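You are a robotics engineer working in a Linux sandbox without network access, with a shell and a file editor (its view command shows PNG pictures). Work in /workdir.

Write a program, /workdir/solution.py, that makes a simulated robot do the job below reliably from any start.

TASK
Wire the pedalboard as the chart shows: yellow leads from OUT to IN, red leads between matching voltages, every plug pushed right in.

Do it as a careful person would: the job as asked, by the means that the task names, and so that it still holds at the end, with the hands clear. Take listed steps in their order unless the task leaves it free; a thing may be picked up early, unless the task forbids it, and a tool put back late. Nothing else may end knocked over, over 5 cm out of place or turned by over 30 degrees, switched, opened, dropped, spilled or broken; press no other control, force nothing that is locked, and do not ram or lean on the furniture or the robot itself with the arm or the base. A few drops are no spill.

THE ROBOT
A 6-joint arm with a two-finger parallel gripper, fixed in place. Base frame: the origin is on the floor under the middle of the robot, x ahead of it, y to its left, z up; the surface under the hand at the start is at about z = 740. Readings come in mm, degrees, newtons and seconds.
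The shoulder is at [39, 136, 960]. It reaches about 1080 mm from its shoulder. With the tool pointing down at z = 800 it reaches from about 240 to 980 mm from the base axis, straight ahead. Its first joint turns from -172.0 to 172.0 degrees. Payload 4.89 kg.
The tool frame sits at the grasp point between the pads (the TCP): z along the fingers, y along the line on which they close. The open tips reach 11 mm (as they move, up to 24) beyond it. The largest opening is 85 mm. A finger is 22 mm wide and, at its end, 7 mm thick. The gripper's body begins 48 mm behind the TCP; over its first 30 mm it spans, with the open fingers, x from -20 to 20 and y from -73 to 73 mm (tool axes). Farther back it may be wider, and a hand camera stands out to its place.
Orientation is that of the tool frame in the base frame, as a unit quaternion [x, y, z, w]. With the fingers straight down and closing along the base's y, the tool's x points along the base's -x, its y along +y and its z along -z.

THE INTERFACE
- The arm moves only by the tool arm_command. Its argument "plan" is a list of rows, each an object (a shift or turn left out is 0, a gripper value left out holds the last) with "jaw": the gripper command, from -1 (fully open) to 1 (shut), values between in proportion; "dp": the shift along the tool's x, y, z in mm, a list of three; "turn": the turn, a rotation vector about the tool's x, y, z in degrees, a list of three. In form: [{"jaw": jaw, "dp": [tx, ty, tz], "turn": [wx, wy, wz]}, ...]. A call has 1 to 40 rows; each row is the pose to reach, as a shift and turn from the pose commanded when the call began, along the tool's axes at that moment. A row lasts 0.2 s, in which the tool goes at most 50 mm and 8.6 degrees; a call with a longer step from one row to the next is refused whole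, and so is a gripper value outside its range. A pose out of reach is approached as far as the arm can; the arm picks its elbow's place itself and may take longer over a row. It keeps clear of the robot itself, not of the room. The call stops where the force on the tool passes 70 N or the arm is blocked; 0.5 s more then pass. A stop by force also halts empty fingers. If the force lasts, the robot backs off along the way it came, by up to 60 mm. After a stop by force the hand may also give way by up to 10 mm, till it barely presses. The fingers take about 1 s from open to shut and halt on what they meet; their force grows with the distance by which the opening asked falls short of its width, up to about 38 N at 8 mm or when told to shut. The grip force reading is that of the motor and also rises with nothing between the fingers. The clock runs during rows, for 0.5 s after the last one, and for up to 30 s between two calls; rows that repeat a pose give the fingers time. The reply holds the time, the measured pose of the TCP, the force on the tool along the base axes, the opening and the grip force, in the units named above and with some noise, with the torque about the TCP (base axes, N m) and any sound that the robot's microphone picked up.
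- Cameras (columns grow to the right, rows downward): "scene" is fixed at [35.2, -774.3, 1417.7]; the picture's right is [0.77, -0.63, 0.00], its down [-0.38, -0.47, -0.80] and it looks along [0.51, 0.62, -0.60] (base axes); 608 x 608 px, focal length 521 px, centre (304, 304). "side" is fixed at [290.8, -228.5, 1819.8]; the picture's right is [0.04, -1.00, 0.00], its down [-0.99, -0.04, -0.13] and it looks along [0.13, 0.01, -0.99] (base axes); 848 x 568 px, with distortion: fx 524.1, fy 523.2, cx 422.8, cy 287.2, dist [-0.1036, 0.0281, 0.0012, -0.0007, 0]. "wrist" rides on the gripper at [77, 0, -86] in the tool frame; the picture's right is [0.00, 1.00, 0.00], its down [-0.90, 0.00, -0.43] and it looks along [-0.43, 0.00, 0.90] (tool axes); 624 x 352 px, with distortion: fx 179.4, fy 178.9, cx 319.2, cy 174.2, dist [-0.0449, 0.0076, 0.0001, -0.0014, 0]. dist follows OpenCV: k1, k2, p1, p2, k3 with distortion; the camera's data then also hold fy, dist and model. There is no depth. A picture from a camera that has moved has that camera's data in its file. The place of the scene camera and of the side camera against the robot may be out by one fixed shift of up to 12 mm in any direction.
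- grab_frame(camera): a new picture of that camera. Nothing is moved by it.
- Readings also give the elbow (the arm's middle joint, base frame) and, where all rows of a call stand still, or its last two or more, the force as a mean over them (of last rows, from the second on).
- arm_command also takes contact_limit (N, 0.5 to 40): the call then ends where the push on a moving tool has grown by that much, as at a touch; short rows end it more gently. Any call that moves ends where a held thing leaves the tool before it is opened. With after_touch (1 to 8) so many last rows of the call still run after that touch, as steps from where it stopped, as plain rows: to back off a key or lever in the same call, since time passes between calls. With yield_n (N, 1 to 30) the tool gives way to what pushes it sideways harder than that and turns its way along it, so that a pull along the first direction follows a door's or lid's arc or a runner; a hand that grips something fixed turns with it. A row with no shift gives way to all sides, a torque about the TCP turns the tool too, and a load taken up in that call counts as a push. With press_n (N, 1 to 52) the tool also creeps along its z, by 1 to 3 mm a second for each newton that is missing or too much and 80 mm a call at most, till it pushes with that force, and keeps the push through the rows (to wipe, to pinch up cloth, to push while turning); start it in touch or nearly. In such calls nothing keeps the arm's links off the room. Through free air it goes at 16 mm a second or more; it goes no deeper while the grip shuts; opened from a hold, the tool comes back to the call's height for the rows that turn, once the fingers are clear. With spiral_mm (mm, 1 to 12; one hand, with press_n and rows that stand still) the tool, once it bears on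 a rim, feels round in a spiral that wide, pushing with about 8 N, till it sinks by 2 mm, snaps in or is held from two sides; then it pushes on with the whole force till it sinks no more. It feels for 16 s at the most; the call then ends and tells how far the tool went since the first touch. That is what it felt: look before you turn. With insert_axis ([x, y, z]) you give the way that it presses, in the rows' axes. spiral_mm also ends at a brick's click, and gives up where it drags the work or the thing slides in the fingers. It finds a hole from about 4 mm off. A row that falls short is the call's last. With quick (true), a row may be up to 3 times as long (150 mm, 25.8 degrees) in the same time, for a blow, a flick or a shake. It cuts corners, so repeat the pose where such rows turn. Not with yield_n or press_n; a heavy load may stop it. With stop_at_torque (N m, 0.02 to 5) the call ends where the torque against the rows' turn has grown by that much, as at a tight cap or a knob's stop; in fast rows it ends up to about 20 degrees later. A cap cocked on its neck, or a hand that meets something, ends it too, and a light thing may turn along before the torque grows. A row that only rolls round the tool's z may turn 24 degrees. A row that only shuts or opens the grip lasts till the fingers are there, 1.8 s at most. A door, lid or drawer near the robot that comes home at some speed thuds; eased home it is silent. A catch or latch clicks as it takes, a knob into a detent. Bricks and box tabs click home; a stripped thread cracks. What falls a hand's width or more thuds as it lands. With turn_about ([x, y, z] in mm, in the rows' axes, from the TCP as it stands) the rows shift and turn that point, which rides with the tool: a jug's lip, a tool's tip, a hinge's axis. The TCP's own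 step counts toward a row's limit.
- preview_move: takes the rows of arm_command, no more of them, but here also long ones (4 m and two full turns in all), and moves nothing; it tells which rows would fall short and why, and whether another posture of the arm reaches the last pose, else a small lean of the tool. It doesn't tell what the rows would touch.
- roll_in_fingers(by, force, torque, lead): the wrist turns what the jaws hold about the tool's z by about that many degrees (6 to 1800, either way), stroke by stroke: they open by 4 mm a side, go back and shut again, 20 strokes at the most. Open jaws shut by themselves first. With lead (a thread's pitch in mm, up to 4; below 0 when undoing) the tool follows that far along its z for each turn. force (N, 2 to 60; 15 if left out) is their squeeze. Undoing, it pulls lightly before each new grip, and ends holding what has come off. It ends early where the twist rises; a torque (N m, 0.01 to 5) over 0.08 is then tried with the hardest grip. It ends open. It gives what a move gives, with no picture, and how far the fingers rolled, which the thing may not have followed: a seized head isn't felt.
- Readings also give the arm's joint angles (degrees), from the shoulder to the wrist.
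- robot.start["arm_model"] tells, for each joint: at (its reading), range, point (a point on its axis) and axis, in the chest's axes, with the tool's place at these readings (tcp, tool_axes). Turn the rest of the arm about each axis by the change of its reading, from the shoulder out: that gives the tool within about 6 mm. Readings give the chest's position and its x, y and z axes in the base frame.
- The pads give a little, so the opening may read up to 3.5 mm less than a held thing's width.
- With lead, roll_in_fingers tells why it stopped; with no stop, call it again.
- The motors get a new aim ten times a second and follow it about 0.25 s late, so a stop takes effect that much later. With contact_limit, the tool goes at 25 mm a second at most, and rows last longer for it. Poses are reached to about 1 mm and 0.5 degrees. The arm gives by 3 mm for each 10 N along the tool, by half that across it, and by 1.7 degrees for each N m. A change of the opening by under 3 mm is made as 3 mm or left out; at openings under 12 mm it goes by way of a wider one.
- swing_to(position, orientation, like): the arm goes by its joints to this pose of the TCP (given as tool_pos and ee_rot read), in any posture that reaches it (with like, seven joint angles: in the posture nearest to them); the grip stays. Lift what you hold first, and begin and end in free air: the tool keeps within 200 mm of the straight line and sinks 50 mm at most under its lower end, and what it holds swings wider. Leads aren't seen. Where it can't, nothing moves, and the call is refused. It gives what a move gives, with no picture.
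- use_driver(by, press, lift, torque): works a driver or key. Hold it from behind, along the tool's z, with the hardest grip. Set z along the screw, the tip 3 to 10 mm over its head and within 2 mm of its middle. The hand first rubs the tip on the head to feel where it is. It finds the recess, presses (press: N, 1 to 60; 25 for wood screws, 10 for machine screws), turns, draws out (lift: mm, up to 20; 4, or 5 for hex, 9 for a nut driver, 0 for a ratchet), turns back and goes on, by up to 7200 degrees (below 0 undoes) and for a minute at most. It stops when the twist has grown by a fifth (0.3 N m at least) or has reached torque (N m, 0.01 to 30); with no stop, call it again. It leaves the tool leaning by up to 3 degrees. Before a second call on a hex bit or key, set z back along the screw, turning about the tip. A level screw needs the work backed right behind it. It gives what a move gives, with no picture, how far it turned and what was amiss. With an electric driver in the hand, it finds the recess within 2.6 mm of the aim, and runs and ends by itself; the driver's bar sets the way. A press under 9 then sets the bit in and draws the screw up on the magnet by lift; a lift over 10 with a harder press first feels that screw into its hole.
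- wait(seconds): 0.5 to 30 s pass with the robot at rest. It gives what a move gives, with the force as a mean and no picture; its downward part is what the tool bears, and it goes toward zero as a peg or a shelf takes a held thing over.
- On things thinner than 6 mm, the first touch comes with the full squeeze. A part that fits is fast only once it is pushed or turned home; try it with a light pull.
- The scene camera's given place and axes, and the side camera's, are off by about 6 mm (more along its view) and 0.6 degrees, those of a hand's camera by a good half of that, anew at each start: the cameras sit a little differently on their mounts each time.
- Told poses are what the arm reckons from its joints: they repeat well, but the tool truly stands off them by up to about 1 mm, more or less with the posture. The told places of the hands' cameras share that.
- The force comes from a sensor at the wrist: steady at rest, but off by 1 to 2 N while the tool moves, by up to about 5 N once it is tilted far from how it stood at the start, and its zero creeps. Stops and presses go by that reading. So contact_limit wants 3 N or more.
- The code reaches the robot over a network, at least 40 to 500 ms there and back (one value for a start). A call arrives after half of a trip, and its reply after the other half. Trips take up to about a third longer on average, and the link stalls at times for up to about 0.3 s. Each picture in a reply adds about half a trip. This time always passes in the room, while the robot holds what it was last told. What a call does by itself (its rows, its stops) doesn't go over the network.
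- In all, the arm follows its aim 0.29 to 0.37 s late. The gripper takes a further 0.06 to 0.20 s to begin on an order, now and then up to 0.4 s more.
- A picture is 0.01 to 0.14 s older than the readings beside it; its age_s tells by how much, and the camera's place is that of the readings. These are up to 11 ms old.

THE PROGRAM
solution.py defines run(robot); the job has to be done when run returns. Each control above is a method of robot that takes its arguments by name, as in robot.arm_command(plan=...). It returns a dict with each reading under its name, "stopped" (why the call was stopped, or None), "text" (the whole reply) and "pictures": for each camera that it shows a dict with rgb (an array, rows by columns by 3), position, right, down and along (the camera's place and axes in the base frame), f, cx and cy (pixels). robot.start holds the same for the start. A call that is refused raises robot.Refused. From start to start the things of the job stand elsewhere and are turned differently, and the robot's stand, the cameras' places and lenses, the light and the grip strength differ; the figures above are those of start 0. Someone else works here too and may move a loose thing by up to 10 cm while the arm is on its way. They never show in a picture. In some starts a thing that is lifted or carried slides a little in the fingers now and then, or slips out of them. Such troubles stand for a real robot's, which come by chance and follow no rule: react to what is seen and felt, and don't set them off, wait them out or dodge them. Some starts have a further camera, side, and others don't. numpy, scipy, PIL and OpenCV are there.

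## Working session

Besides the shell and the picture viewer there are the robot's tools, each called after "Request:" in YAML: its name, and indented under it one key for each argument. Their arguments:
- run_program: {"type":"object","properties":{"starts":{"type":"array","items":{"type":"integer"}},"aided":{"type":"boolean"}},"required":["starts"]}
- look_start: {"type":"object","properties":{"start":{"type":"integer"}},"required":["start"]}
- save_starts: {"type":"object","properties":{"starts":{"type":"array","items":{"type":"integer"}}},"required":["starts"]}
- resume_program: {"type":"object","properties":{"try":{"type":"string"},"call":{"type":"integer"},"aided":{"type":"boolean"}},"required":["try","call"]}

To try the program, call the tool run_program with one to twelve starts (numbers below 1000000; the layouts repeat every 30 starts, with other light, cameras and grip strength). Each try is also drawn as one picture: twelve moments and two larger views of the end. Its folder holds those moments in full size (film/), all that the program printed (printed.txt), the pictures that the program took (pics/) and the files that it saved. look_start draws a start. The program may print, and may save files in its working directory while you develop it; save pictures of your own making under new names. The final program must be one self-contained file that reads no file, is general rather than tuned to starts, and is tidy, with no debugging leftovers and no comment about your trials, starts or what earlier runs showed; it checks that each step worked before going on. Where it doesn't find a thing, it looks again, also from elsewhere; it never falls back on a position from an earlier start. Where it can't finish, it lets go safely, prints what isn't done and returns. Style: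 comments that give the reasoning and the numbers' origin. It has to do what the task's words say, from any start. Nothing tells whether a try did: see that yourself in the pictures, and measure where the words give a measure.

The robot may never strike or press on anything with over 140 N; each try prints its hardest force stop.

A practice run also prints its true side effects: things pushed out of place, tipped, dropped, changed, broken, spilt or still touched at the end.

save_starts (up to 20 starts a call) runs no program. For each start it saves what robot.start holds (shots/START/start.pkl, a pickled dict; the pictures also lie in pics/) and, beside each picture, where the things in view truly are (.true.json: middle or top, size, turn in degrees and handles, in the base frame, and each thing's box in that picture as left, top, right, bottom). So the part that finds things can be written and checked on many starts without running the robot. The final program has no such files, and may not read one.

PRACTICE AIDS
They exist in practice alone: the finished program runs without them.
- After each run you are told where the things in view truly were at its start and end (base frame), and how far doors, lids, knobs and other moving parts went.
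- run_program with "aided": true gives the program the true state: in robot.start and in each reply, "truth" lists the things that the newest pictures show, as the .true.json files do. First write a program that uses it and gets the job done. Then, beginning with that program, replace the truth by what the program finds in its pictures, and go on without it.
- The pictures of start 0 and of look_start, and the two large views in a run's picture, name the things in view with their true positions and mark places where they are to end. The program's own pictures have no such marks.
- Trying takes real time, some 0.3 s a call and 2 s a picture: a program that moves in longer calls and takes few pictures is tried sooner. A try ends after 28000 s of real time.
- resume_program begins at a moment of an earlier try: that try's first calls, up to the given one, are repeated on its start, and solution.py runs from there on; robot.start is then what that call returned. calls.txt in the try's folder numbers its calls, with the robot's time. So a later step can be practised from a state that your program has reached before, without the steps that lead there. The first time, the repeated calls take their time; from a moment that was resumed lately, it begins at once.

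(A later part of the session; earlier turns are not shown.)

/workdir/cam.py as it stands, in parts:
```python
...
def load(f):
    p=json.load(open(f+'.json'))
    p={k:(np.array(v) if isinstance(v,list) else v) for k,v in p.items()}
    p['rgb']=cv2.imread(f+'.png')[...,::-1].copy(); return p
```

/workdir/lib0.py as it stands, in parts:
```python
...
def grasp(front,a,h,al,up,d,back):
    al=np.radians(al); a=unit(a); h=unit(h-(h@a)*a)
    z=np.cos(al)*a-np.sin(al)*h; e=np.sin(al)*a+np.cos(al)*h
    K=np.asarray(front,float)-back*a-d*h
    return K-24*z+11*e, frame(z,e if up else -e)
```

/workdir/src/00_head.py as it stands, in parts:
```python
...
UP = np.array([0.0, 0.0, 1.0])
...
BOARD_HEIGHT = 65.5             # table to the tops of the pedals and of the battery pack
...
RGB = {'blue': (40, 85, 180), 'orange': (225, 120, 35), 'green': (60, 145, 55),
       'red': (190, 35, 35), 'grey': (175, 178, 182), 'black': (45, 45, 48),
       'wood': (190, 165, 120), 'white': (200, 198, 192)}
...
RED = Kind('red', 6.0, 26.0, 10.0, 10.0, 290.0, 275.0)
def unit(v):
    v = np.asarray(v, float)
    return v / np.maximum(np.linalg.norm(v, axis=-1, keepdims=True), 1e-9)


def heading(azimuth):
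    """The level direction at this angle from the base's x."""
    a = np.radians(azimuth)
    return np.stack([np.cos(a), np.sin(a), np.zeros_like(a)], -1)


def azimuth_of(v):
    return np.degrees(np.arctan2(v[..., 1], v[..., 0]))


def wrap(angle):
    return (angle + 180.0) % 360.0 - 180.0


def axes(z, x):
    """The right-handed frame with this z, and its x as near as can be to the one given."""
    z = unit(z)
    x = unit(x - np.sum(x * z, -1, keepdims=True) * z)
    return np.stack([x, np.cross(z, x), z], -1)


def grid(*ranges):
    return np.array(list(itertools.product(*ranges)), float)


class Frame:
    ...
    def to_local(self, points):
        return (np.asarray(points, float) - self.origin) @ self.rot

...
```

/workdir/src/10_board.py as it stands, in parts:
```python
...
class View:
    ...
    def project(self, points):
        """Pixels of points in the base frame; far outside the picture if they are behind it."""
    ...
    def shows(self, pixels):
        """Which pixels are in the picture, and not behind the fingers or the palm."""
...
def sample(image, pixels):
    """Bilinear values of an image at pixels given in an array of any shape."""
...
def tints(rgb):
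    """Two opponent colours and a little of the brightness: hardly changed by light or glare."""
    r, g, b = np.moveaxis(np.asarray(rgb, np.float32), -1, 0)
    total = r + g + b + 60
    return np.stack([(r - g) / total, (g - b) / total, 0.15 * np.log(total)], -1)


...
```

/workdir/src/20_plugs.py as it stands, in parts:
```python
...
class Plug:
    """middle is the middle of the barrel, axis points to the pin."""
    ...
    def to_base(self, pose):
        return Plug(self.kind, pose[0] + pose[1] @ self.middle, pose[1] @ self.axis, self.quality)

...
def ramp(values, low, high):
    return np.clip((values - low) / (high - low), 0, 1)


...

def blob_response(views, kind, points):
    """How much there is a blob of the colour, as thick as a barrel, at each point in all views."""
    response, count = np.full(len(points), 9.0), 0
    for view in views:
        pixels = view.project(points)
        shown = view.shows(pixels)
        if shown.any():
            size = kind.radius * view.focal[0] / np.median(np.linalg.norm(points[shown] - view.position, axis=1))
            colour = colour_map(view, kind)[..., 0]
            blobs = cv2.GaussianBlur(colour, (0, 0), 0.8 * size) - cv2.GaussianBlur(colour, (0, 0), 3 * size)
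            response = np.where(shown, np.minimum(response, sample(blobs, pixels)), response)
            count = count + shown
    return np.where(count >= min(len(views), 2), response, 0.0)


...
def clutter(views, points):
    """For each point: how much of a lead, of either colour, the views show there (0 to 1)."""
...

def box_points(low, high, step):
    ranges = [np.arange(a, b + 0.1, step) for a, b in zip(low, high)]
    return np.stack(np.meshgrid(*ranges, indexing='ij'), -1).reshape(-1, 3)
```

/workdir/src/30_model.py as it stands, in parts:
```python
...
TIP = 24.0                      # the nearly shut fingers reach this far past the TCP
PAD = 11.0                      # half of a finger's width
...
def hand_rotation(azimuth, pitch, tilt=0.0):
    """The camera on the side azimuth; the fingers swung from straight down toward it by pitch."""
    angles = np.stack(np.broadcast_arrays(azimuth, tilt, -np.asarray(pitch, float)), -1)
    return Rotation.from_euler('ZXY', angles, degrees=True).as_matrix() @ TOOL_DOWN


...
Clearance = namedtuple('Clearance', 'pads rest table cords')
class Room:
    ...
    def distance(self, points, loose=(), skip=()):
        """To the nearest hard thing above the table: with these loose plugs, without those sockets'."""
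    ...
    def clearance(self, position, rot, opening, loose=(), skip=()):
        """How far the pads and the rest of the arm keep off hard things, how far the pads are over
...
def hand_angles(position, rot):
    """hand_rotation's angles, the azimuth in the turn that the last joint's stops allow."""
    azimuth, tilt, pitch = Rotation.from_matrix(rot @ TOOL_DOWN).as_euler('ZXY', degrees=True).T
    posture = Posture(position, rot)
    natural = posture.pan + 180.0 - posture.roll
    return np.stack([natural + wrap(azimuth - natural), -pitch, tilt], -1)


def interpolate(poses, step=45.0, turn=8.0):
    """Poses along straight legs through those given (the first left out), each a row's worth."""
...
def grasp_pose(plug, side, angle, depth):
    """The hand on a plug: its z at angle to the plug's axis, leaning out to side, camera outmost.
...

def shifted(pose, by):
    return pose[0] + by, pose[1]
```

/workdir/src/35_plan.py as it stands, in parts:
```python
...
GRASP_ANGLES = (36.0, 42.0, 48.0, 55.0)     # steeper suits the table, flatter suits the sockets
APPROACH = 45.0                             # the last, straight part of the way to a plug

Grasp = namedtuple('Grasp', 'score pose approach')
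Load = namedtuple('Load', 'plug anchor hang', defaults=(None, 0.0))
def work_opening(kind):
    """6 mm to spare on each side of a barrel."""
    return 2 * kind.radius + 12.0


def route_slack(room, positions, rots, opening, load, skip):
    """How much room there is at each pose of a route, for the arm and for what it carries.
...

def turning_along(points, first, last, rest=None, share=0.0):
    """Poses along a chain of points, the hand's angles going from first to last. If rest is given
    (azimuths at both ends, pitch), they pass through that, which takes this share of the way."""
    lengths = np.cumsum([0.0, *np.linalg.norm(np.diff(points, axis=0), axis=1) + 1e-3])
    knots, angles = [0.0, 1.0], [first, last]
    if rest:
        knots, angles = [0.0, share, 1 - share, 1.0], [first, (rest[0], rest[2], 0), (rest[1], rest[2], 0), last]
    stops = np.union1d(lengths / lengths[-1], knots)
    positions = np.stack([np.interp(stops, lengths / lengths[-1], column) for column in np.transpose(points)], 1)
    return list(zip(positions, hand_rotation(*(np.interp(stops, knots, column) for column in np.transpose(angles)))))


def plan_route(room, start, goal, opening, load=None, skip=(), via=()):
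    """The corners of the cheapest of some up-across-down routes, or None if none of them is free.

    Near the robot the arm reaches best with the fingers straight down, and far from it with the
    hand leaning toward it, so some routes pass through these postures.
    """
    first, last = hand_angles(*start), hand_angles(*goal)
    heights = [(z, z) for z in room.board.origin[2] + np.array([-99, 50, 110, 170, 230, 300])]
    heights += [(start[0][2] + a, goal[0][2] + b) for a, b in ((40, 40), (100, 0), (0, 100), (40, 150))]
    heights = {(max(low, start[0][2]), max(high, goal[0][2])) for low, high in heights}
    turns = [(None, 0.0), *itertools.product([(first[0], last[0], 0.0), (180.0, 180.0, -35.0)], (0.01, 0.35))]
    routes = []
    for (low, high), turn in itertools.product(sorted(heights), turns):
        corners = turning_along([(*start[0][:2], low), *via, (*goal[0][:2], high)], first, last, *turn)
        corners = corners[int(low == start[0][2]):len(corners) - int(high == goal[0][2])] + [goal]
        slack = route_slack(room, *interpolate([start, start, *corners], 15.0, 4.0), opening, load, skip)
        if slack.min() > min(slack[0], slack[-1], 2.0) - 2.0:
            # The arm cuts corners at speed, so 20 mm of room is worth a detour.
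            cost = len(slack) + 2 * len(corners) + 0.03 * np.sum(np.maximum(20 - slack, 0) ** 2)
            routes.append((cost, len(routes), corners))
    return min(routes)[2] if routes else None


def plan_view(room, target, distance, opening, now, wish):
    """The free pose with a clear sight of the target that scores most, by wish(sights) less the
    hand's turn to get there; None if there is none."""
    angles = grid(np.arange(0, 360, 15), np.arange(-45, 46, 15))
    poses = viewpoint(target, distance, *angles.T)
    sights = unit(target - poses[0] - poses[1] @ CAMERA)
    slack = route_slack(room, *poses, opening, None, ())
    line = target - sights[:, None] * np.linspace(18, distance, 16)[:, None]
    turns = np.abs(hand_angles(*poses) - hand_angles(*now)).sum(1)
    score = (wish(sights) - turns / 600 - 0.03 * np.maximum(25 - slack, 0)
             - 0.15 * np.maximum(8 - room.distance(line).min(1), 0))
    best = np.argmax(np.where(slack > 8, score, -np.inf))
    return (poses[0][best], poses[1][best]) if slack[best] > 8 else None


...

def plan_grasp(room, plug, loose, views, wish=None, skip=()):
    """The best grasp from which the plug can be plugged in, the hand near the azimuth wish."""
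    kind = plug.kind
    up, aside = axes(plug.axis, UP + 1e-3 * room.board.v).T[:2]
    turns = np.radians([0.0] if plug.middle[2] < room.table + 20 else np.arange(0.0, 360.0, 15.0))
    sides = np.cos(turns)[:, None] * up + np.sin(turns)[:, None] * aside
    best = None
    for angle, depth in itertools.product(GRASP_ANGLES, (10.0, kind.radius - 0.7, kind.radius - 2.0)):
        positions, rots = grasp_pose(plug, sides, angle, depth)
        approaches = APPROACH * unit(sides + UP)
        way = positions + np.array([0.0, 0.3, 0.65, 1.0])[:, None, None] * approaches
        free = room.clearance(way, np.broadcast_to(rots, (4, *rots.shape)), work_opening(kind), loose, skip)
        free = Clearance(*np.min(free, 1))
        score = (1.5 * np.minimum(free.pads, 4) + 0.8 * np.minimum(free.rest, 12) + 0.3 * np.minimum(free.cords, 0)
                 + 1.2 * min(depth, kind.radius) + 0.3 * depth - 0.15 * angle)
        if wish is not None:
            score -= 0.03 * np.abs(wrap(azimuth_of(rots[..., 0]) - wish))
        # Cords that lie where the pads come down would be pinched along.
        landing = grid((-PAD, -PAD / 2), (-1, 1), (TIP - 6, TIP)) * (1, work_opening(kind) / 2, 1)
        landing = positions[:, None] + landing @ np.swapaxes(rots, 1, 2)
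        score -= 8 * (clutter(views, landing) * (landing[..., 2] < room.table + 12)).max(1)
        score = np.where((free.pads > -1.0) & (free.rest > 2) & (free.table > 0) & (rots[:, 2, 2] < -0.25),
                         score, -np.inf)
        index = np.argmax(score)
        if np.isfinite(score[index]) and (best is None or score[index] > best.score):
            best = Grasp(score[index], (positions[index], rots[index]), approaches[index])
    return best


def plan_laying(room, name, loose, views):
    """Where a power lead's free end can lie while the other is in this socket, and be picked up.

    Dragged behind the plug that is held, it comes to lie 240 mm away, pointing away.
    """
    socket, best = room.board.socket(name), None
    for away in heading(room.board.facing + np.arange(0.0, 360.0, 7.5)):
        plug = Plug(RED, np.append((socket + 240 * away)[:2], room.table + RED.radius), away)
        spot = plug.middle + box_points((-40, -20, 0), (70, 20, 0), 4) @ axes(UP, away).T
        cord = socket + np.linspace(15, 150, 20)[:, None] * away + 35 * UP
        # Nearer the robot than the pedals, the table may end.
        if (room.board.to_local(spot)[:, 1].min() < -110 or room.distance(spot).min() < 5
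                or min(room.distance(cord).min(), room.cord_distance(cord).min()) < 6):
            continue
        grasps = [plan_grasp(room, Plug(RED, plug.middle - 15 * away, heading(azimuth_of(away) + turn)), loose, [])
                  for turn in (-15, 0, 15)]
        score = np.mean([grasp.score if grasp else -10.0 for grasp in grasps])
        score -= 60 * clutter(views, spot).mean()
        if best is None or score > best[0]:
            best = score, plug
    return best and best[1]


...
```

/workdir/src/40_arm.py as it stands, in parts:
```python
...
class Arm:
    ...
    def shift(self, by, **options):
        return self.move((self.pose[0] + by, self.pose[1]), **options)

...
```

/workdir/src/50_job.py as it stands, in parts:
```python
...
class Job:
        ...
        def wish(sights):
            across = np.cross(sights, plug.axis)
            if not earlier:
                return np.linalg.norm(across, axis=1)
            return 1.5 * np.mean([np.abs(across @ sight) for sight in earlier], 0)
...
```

```bash
cd /workdir && cp -r src src_v1 && python3 - <<'E'
import re
def sub(f,a,b,n=1):
    s=open(f).read(); assert s.count(a)>=1,(f,a); open(f,'w').write(s.replace(a,b,n))
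# ---- plugs
sub('src/20_plugs.py','''def blob_response(''','''def barrel_outline(view, plug):
    """Pixels on a barrel's outline, as seen from its cord's side, and the way outward at each."""
    half, radius = plug.kind.barrel / 2, plug.kind.radius
    frame = axes(plug.axis, view.position - plug.middle)
    sides = grid((-87, 87), np.linspace(4 - half, half - 4, 8))       # angle round it, place along it
    rims = np.concatenate([grid((-45, -30, -15, 15, 30, 45), (half,)), grid((115, 125, 235, 245), (-half,))])

    def pixels_of(spots):
        return view.project(plug.middle + (radius * heading(spots[:, 0]) + spots[:, 1:] * UP) @ frame.T)

    pixels = pixels_of(np.concatenate([sides, rims]))
    normals = unit((pixels_of(np.concatenate([sides + (0, 0.1), rims + (1, 0)])) - pixels)[:, ::-1] * (1, -1))
    return pixels, normals * np.sign(np.sum(normals * (pixels - view.project(plug.middle)), 1))[:, None]


def fit_hanging(view, plug):
    """A hanging plug from one view. Its size tells its distance, so its edges are measured finely:
    each from how the colour passes from inside to outside, which blur doesn't shift."""
    across = axes(plug.axis, view.position - plug.middle).T[:2]
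    toward = unit((view.position - plug.middle) * (1, 1, 0))
    steps, values = np.linspace(-3, 3, 25), np.zeros(5)

    def posed(values):
        return Plug(plug.kind, plug.middle + values[:3], unit(plug.axis + values[3:] @ across / 20), plug.quality)

    for _ in range(4):
        pixels, normals = barrel_outline(view, posed(values))
        profile = sample(view.rgb, pixels[:, None] + steps[:, None] * normals[:, None])
        outside = profile[:, -4:].mean(1)
        contrast = profile[:, :4].mean(1) - outside
        inside = np.sum((profile.mean(1) - outside) * contrast, 1) / (np.sum(contrast ** 2, 1) + 1)
        edges = pixels + normals * ((inside - 0.5) * 6.25 + 0.3)[:, None]       # 0.3: its dim border
        weights = np.minimum(np.linalg.norm(contrast, axis=1) / 100, 1) * view.shows(pixels)

        def misfit(values):     # it hardly leans toward the camera or away from it
            errors = np.sum((barrel_outline(view, posed(values))[0] - edges) * normals, 1)
            return np.append(weights * errors, 10 * posed(values).axis @ toward)

        values = least_squares(misfit, values, loss='soft_l1', f_scale=0.3).x
    return posed(values)


def blob_response(''')
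sub('src/20_plugs.py','''def box_points(''','''def bare(views, points):
    """For each point: 1 if the last view that shows it has bare table there, 0 if not, else 0.5."""
    result = np.full(points.shape[:-1], 0.5)
    for view in views:
        pixels = view.project(points)
        unlike = np.abs(tints(sample(view.rgb, pixels) * view.gains) - tints(RGB['wood']))[..., :2].max(-1)
        result = np.where(view.shows(pixels), ramp(unlike, 0.07, 0.04), result)
    return result


def box_points(''')
# ---- model
sub('src/30_model.py','''def shifted(''','''def lying_pose(held, middle, azimuth):
    """The pose that lays a plug flat with its middle at a point, its pin toward azimuth."""
    angle = np.degrees(np.arctan2(held.axis[0], held.axis[2]))
    rot = hand_rotation(azimuth + 180.0 * (angle < 0), np.copysign(90.0, angle) - angle)
    return middle - rot @ held.middle, rot


def shifted(''')
# ---- plan
f='src/35_plan.py'
sub(f,'''APPROACH = 45.0 ''','''FETCH_ANGLES = (55.0, 72.0, 90.0)           # from either end, for a plug that is only to be moved
APPROACH = 45.0 ''')
sub(f,"Grasp = namedtuple('Grasp', 'score pose approach')","Grasp = namedtuple('Grasp', 'score pose approach direct')")
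sub(f,'''def turning_along(''','''def route_cost(room, corners, opening, load=None, skip=()):
    """Infinite if the route through these poses is tighter on the way than at its ends."""
    slack = route_slack(room, *interpolate([corners[0], *corners], 15.0, 4.0), opening, load, skip)
    if slack[3:].min(initial=9.0) < np.clip(min(slack[0], slack[-1]), -8.0, 2.0) - 2.0:
        return np.inf
    # The arm cuts corners at speed, so 20 mm of room is worth a detour.
    return len(slack) + 2 * len(corners) + 0.03 * np.sum(np.maximum(20 - slack, 0) ** 2)


def cheapest(room, routes, opening, load=None, skip=()):
    """The best of some routes, without its first pose; None if none of them is free."""
    costs = [route_cost(room, corners, opening, load, skip) for corners in routes]
    return routes[np.argmin(costs)][1:] if np.isfinite(min(costs)) else None


def turning_along(''')
s=open(f).read()
a=s.index("        corners = corners[int(low == start"); b=s.index("def plan_view(")
s=s[:a]+'''        routes.append([start, *corners[int(low == start[0][2]):len(corners) - int(high == goal[0][2])], goal])
    return cheapest(room, routes, opening, load, skip)


def plan_carry(room, start, goal, load):
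    """The route for a power lead's second plug: up over the first, round, and down from behind.

    A slack cord beside a leaning hand catches on the fingers' knuckles. So the hand stays upright,
    with the cord hanging below it, until the cord's other end is at its back.
    """
    first, last = hand_angles(*start), hand_angles(*goal)
    u, v, _ = room.board.to_local([load.anchor, goal[0]]).T
    routes = []
    for height, pitch in itertools.product((255.0, 220.0, 185.0), (10.0, 0.0, -12.0)):
        apex = room.board.to_base([u[0], v[0], height])
        behind = room.board.to_base([u.mean(), v.max() + 20, 175.0])
        routes.append([start, (apex, hand_rotation(first[0], pitch)), (apex, hand_rotation(last[0], pitch)),
                       (behind, hand_rotation(last[0], min(pitch, last[1] / 2))), shifted(goal, 100 * UP), goal])
    return next((corners[1:] for corners in routes if np.isfinite(route_cost(room, corners, 12.0, load))), None)


'''+s[b:]
a=s.index("def plan_grasp("); b=s.index("def plan_laying(")
s=s[:a]+'''def plan_grasp(room, plug, loose, views, wish=None, skip=()):
    """The best direct grasp (one to plug in from), else the best of any kind; None if there is none."""
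    reversed_plug = Plug(plug.kind, plug.middle, -plug.axis)
    for direct, ends, angles in ((True, [plug], GRASP_ANGLES), (False, [plug, reversed_plug], FETCH_ANGLES)):
        depths = (10.0, plug.kind.radius - 0.7, plug.kind.radius - 2.0)
        grasps = [Grasp(*best_side(room, *choice, loose, views, wish, skip), direct)
                  for choice in itertools.product(ends, angles, depths)]
        best = max(grasps, key=lambda grasp: grasp.score)
        if np.isfinite(best.score):
            return best
    return None


def best_side(room, plug, angle, depth, loose, views, wish, skip):
    """Score, pose and approach of the best way round a plug to take it, the hand near the azimuth wish."""
    kind = plug.kind
    up, aside = axes(plug.axis, UP + 1e-3 * room.board.v).T[:2]
    turns = np.radians([0.0] if plug.middle[2] < room.table + 20 else np.arange(0.0, 360.0, 15.0))
    sides = np.cos(turns)[:, None] * up + np.sin(turns)[:, None] * aside
    positions, rots = grasp_pose(plug, sides, angle, depth)
    approaches = APPROACH * unit(sides + UP)
    way = positions + np.array([0.0, 0.3, 0.65, 1.0])[:, None, None] * approaches
    free = room.clearance(way, np.broadcast_to(rots, (4, *rots.shape)), work_opening(kind), loose, skip)
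    free = Clearance(*np.min(free, 1))
    score = (1.5 * np.minimum(free.pads, 4) + 0.8 * np.minimum(free.rest, 12) + 0.3 * np.minimum(free.cords, 0)
             + 1.2 * min(depth, kind.radius) + 0.3 * depth - 0.15 * angle)
    if wish is not None:
        score -= 0.06 * np.abs(wrap(azimuth_of(rots[..., 0]) - wish))
    # Cords that lie where the pads come down would be pinched along.
    landing = grid((-PAD, -PAD / 2), (-1, 1), (TIP - 6, TIP)) * (1, work_opening(kind) / 2, 1)
    landing = positions[:, None] + landing @ np.swapaxes(rots, 1, 2)
    score -= 8 * (clutter(views, landing) * (landing[..., 2] < room.table + 12)).max(1)
    score = np.where((free.pads > -1.0) & (free.rest > 2) & (free.table > 0) & (rots[:, 2, 2] < -0.25),
                     score, -np.inf)
    index = np.argmax(score)
    return score[index], (positions[index], rots[index]), approaches[index]


def ease_of_taking(room, plug, loose):
    """How well a plug that is to be laid like this can be taken, should it lie a little differently."""
    grasps = [plan_grasp(room, Plug(plug.kind, plug.middle - 15 * plug.axis, heading(azimuth_of(plug.axis) + turn)),
                         loose, []) for turn in (-15, 0, 15)]
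    return np.mean([grasp.score if grasp and grasp.direct else -10.0 for grasp in grasps])


def plan_put_down(room, held, now, loose, views):
    """Poses that lay a whole lead on a bare part of the table, its cord trailing; None if there is none."""
    kind, places = held.kind, []
    trail = kind.cord / 2 + 30
    area = box_points((-trail, -60, -kind.radius), (60, 60, -kind.radius), 6)
    for u, v, turn in grid((-440, -380, -320, -260, 260, 320, 380, 440), np.arange(-180, 181, 45), range(0, 360, 30)):
        plug = Plug(kind, room.board.to_base([u, v, kind.radius - BOARD_HEIGHT]), heading(room.board.facing + turn))
        spot = plug.middle + area @ axes(UP, plug.axis).T
        if room.distance(spot[::7]).min() > 5:
            places.append((150 * bare(views, spot).mean() - np.linalg.norm(plug.middle - now) / 40, plug))
    ways = []
    for score, plug in sorted(places, key=lambda place: -place[0]):
        down = lying_pose(held, plug.middle + 1.5 * UP, azimuth_of(plug.axis))
        way = [shifted(down, kind.hang * UP - 0.6 * trail * plug.axis), shifted(down, 25 * UP - 15 * plug.axis), down]
        if route_slack(room, *interpolate([way[0], *way], 15.0), work_opening(kind), None, ()).min() > 0:
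            ways.append((score + 2 * ease_of_taking(room, plug, loose), way))
        if len(ways) == 30:
            break
    return max(ways, key=lambda way: way[0])[1] if ways else None


'''+s[b:]
a=s.index("        grasps = [plan_grasp(room, Plug(RED, plug.middle - 15 * away"); b=s.index("        if best is None or score > best[0]:")
s=s[:a]+"        score = ease_of_taking(room, plug, loose) - 60 * clutter(views, spot).mean()\n"+s[b:]
open(f,'w').write(s)
E
sed -n 1,100p src/35_plan.py | sed -n 55,80p
```

```text
    lengths = np.cumsum([0.0, *np.linalg.norm(np.diff(points, axis=0), axis=1) + 1e-3])
    knots, angles = [0.0, 1.0], [first, last]
    if rest:
        knots, angles = [0.0, share, 1 - share, 1.0], [first, (rest[0], rest[2], 0), (rest[1], rest[2], 0), last]
    stops = np.union1d(lengths / lengths[-1], knots)
    positions = np.stack([np.interp(stops, lengths / lengths[-1], column) for column in np.transpose(points)], 1)
    return list(zip(positions, hand_rotation(*(np.interp(stops, knots, column) for column in np.transpose(angles)))))


def plan_route(room, start, goal, opening, load=None, skip=(), via=()):
    """The corners of the cheapest of some up-across-down routes, or None if none of them is free.

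    Near the robot the arm reaches best with the fingers straight down, and far from it with the
    hand leaning toward it, so some routes pass through these postures.
    """
    first, last = hand_angles(*start), hand_angles(*goal)
    heights = [(z, z) for z in room.board.origin[2] + np.array([-99, 50, 110, 170, 230, 300])]
    heights += [(start[0][2] + a, goal[0][2] + b) for a, b in ((40, 40), (100, 0), (0, 100), (40, 150))]
    heights = {(max(low, start[0][2]), max(high, goal[0][2])) for low, high in heights}
    turns = [(None, 0.0), *itertools.product([(first[0], last[0], 0.0), (180.0, 180.0, -35.0)], (0.01, 0.35))]
    routes = []
    for (low, high), turn in itertools.product(sorted(heights), turns):
        corners = turning_along([(*start[0][:2], low), *via, (*goal[0][:2], high)], first, last, *turn)
        routes.append([start, *corners[int(low == start[0][2]):len(corners) - int(high == goal[0][2])], goal])
    return cheapest(room, routes, opening, load, skip)
```

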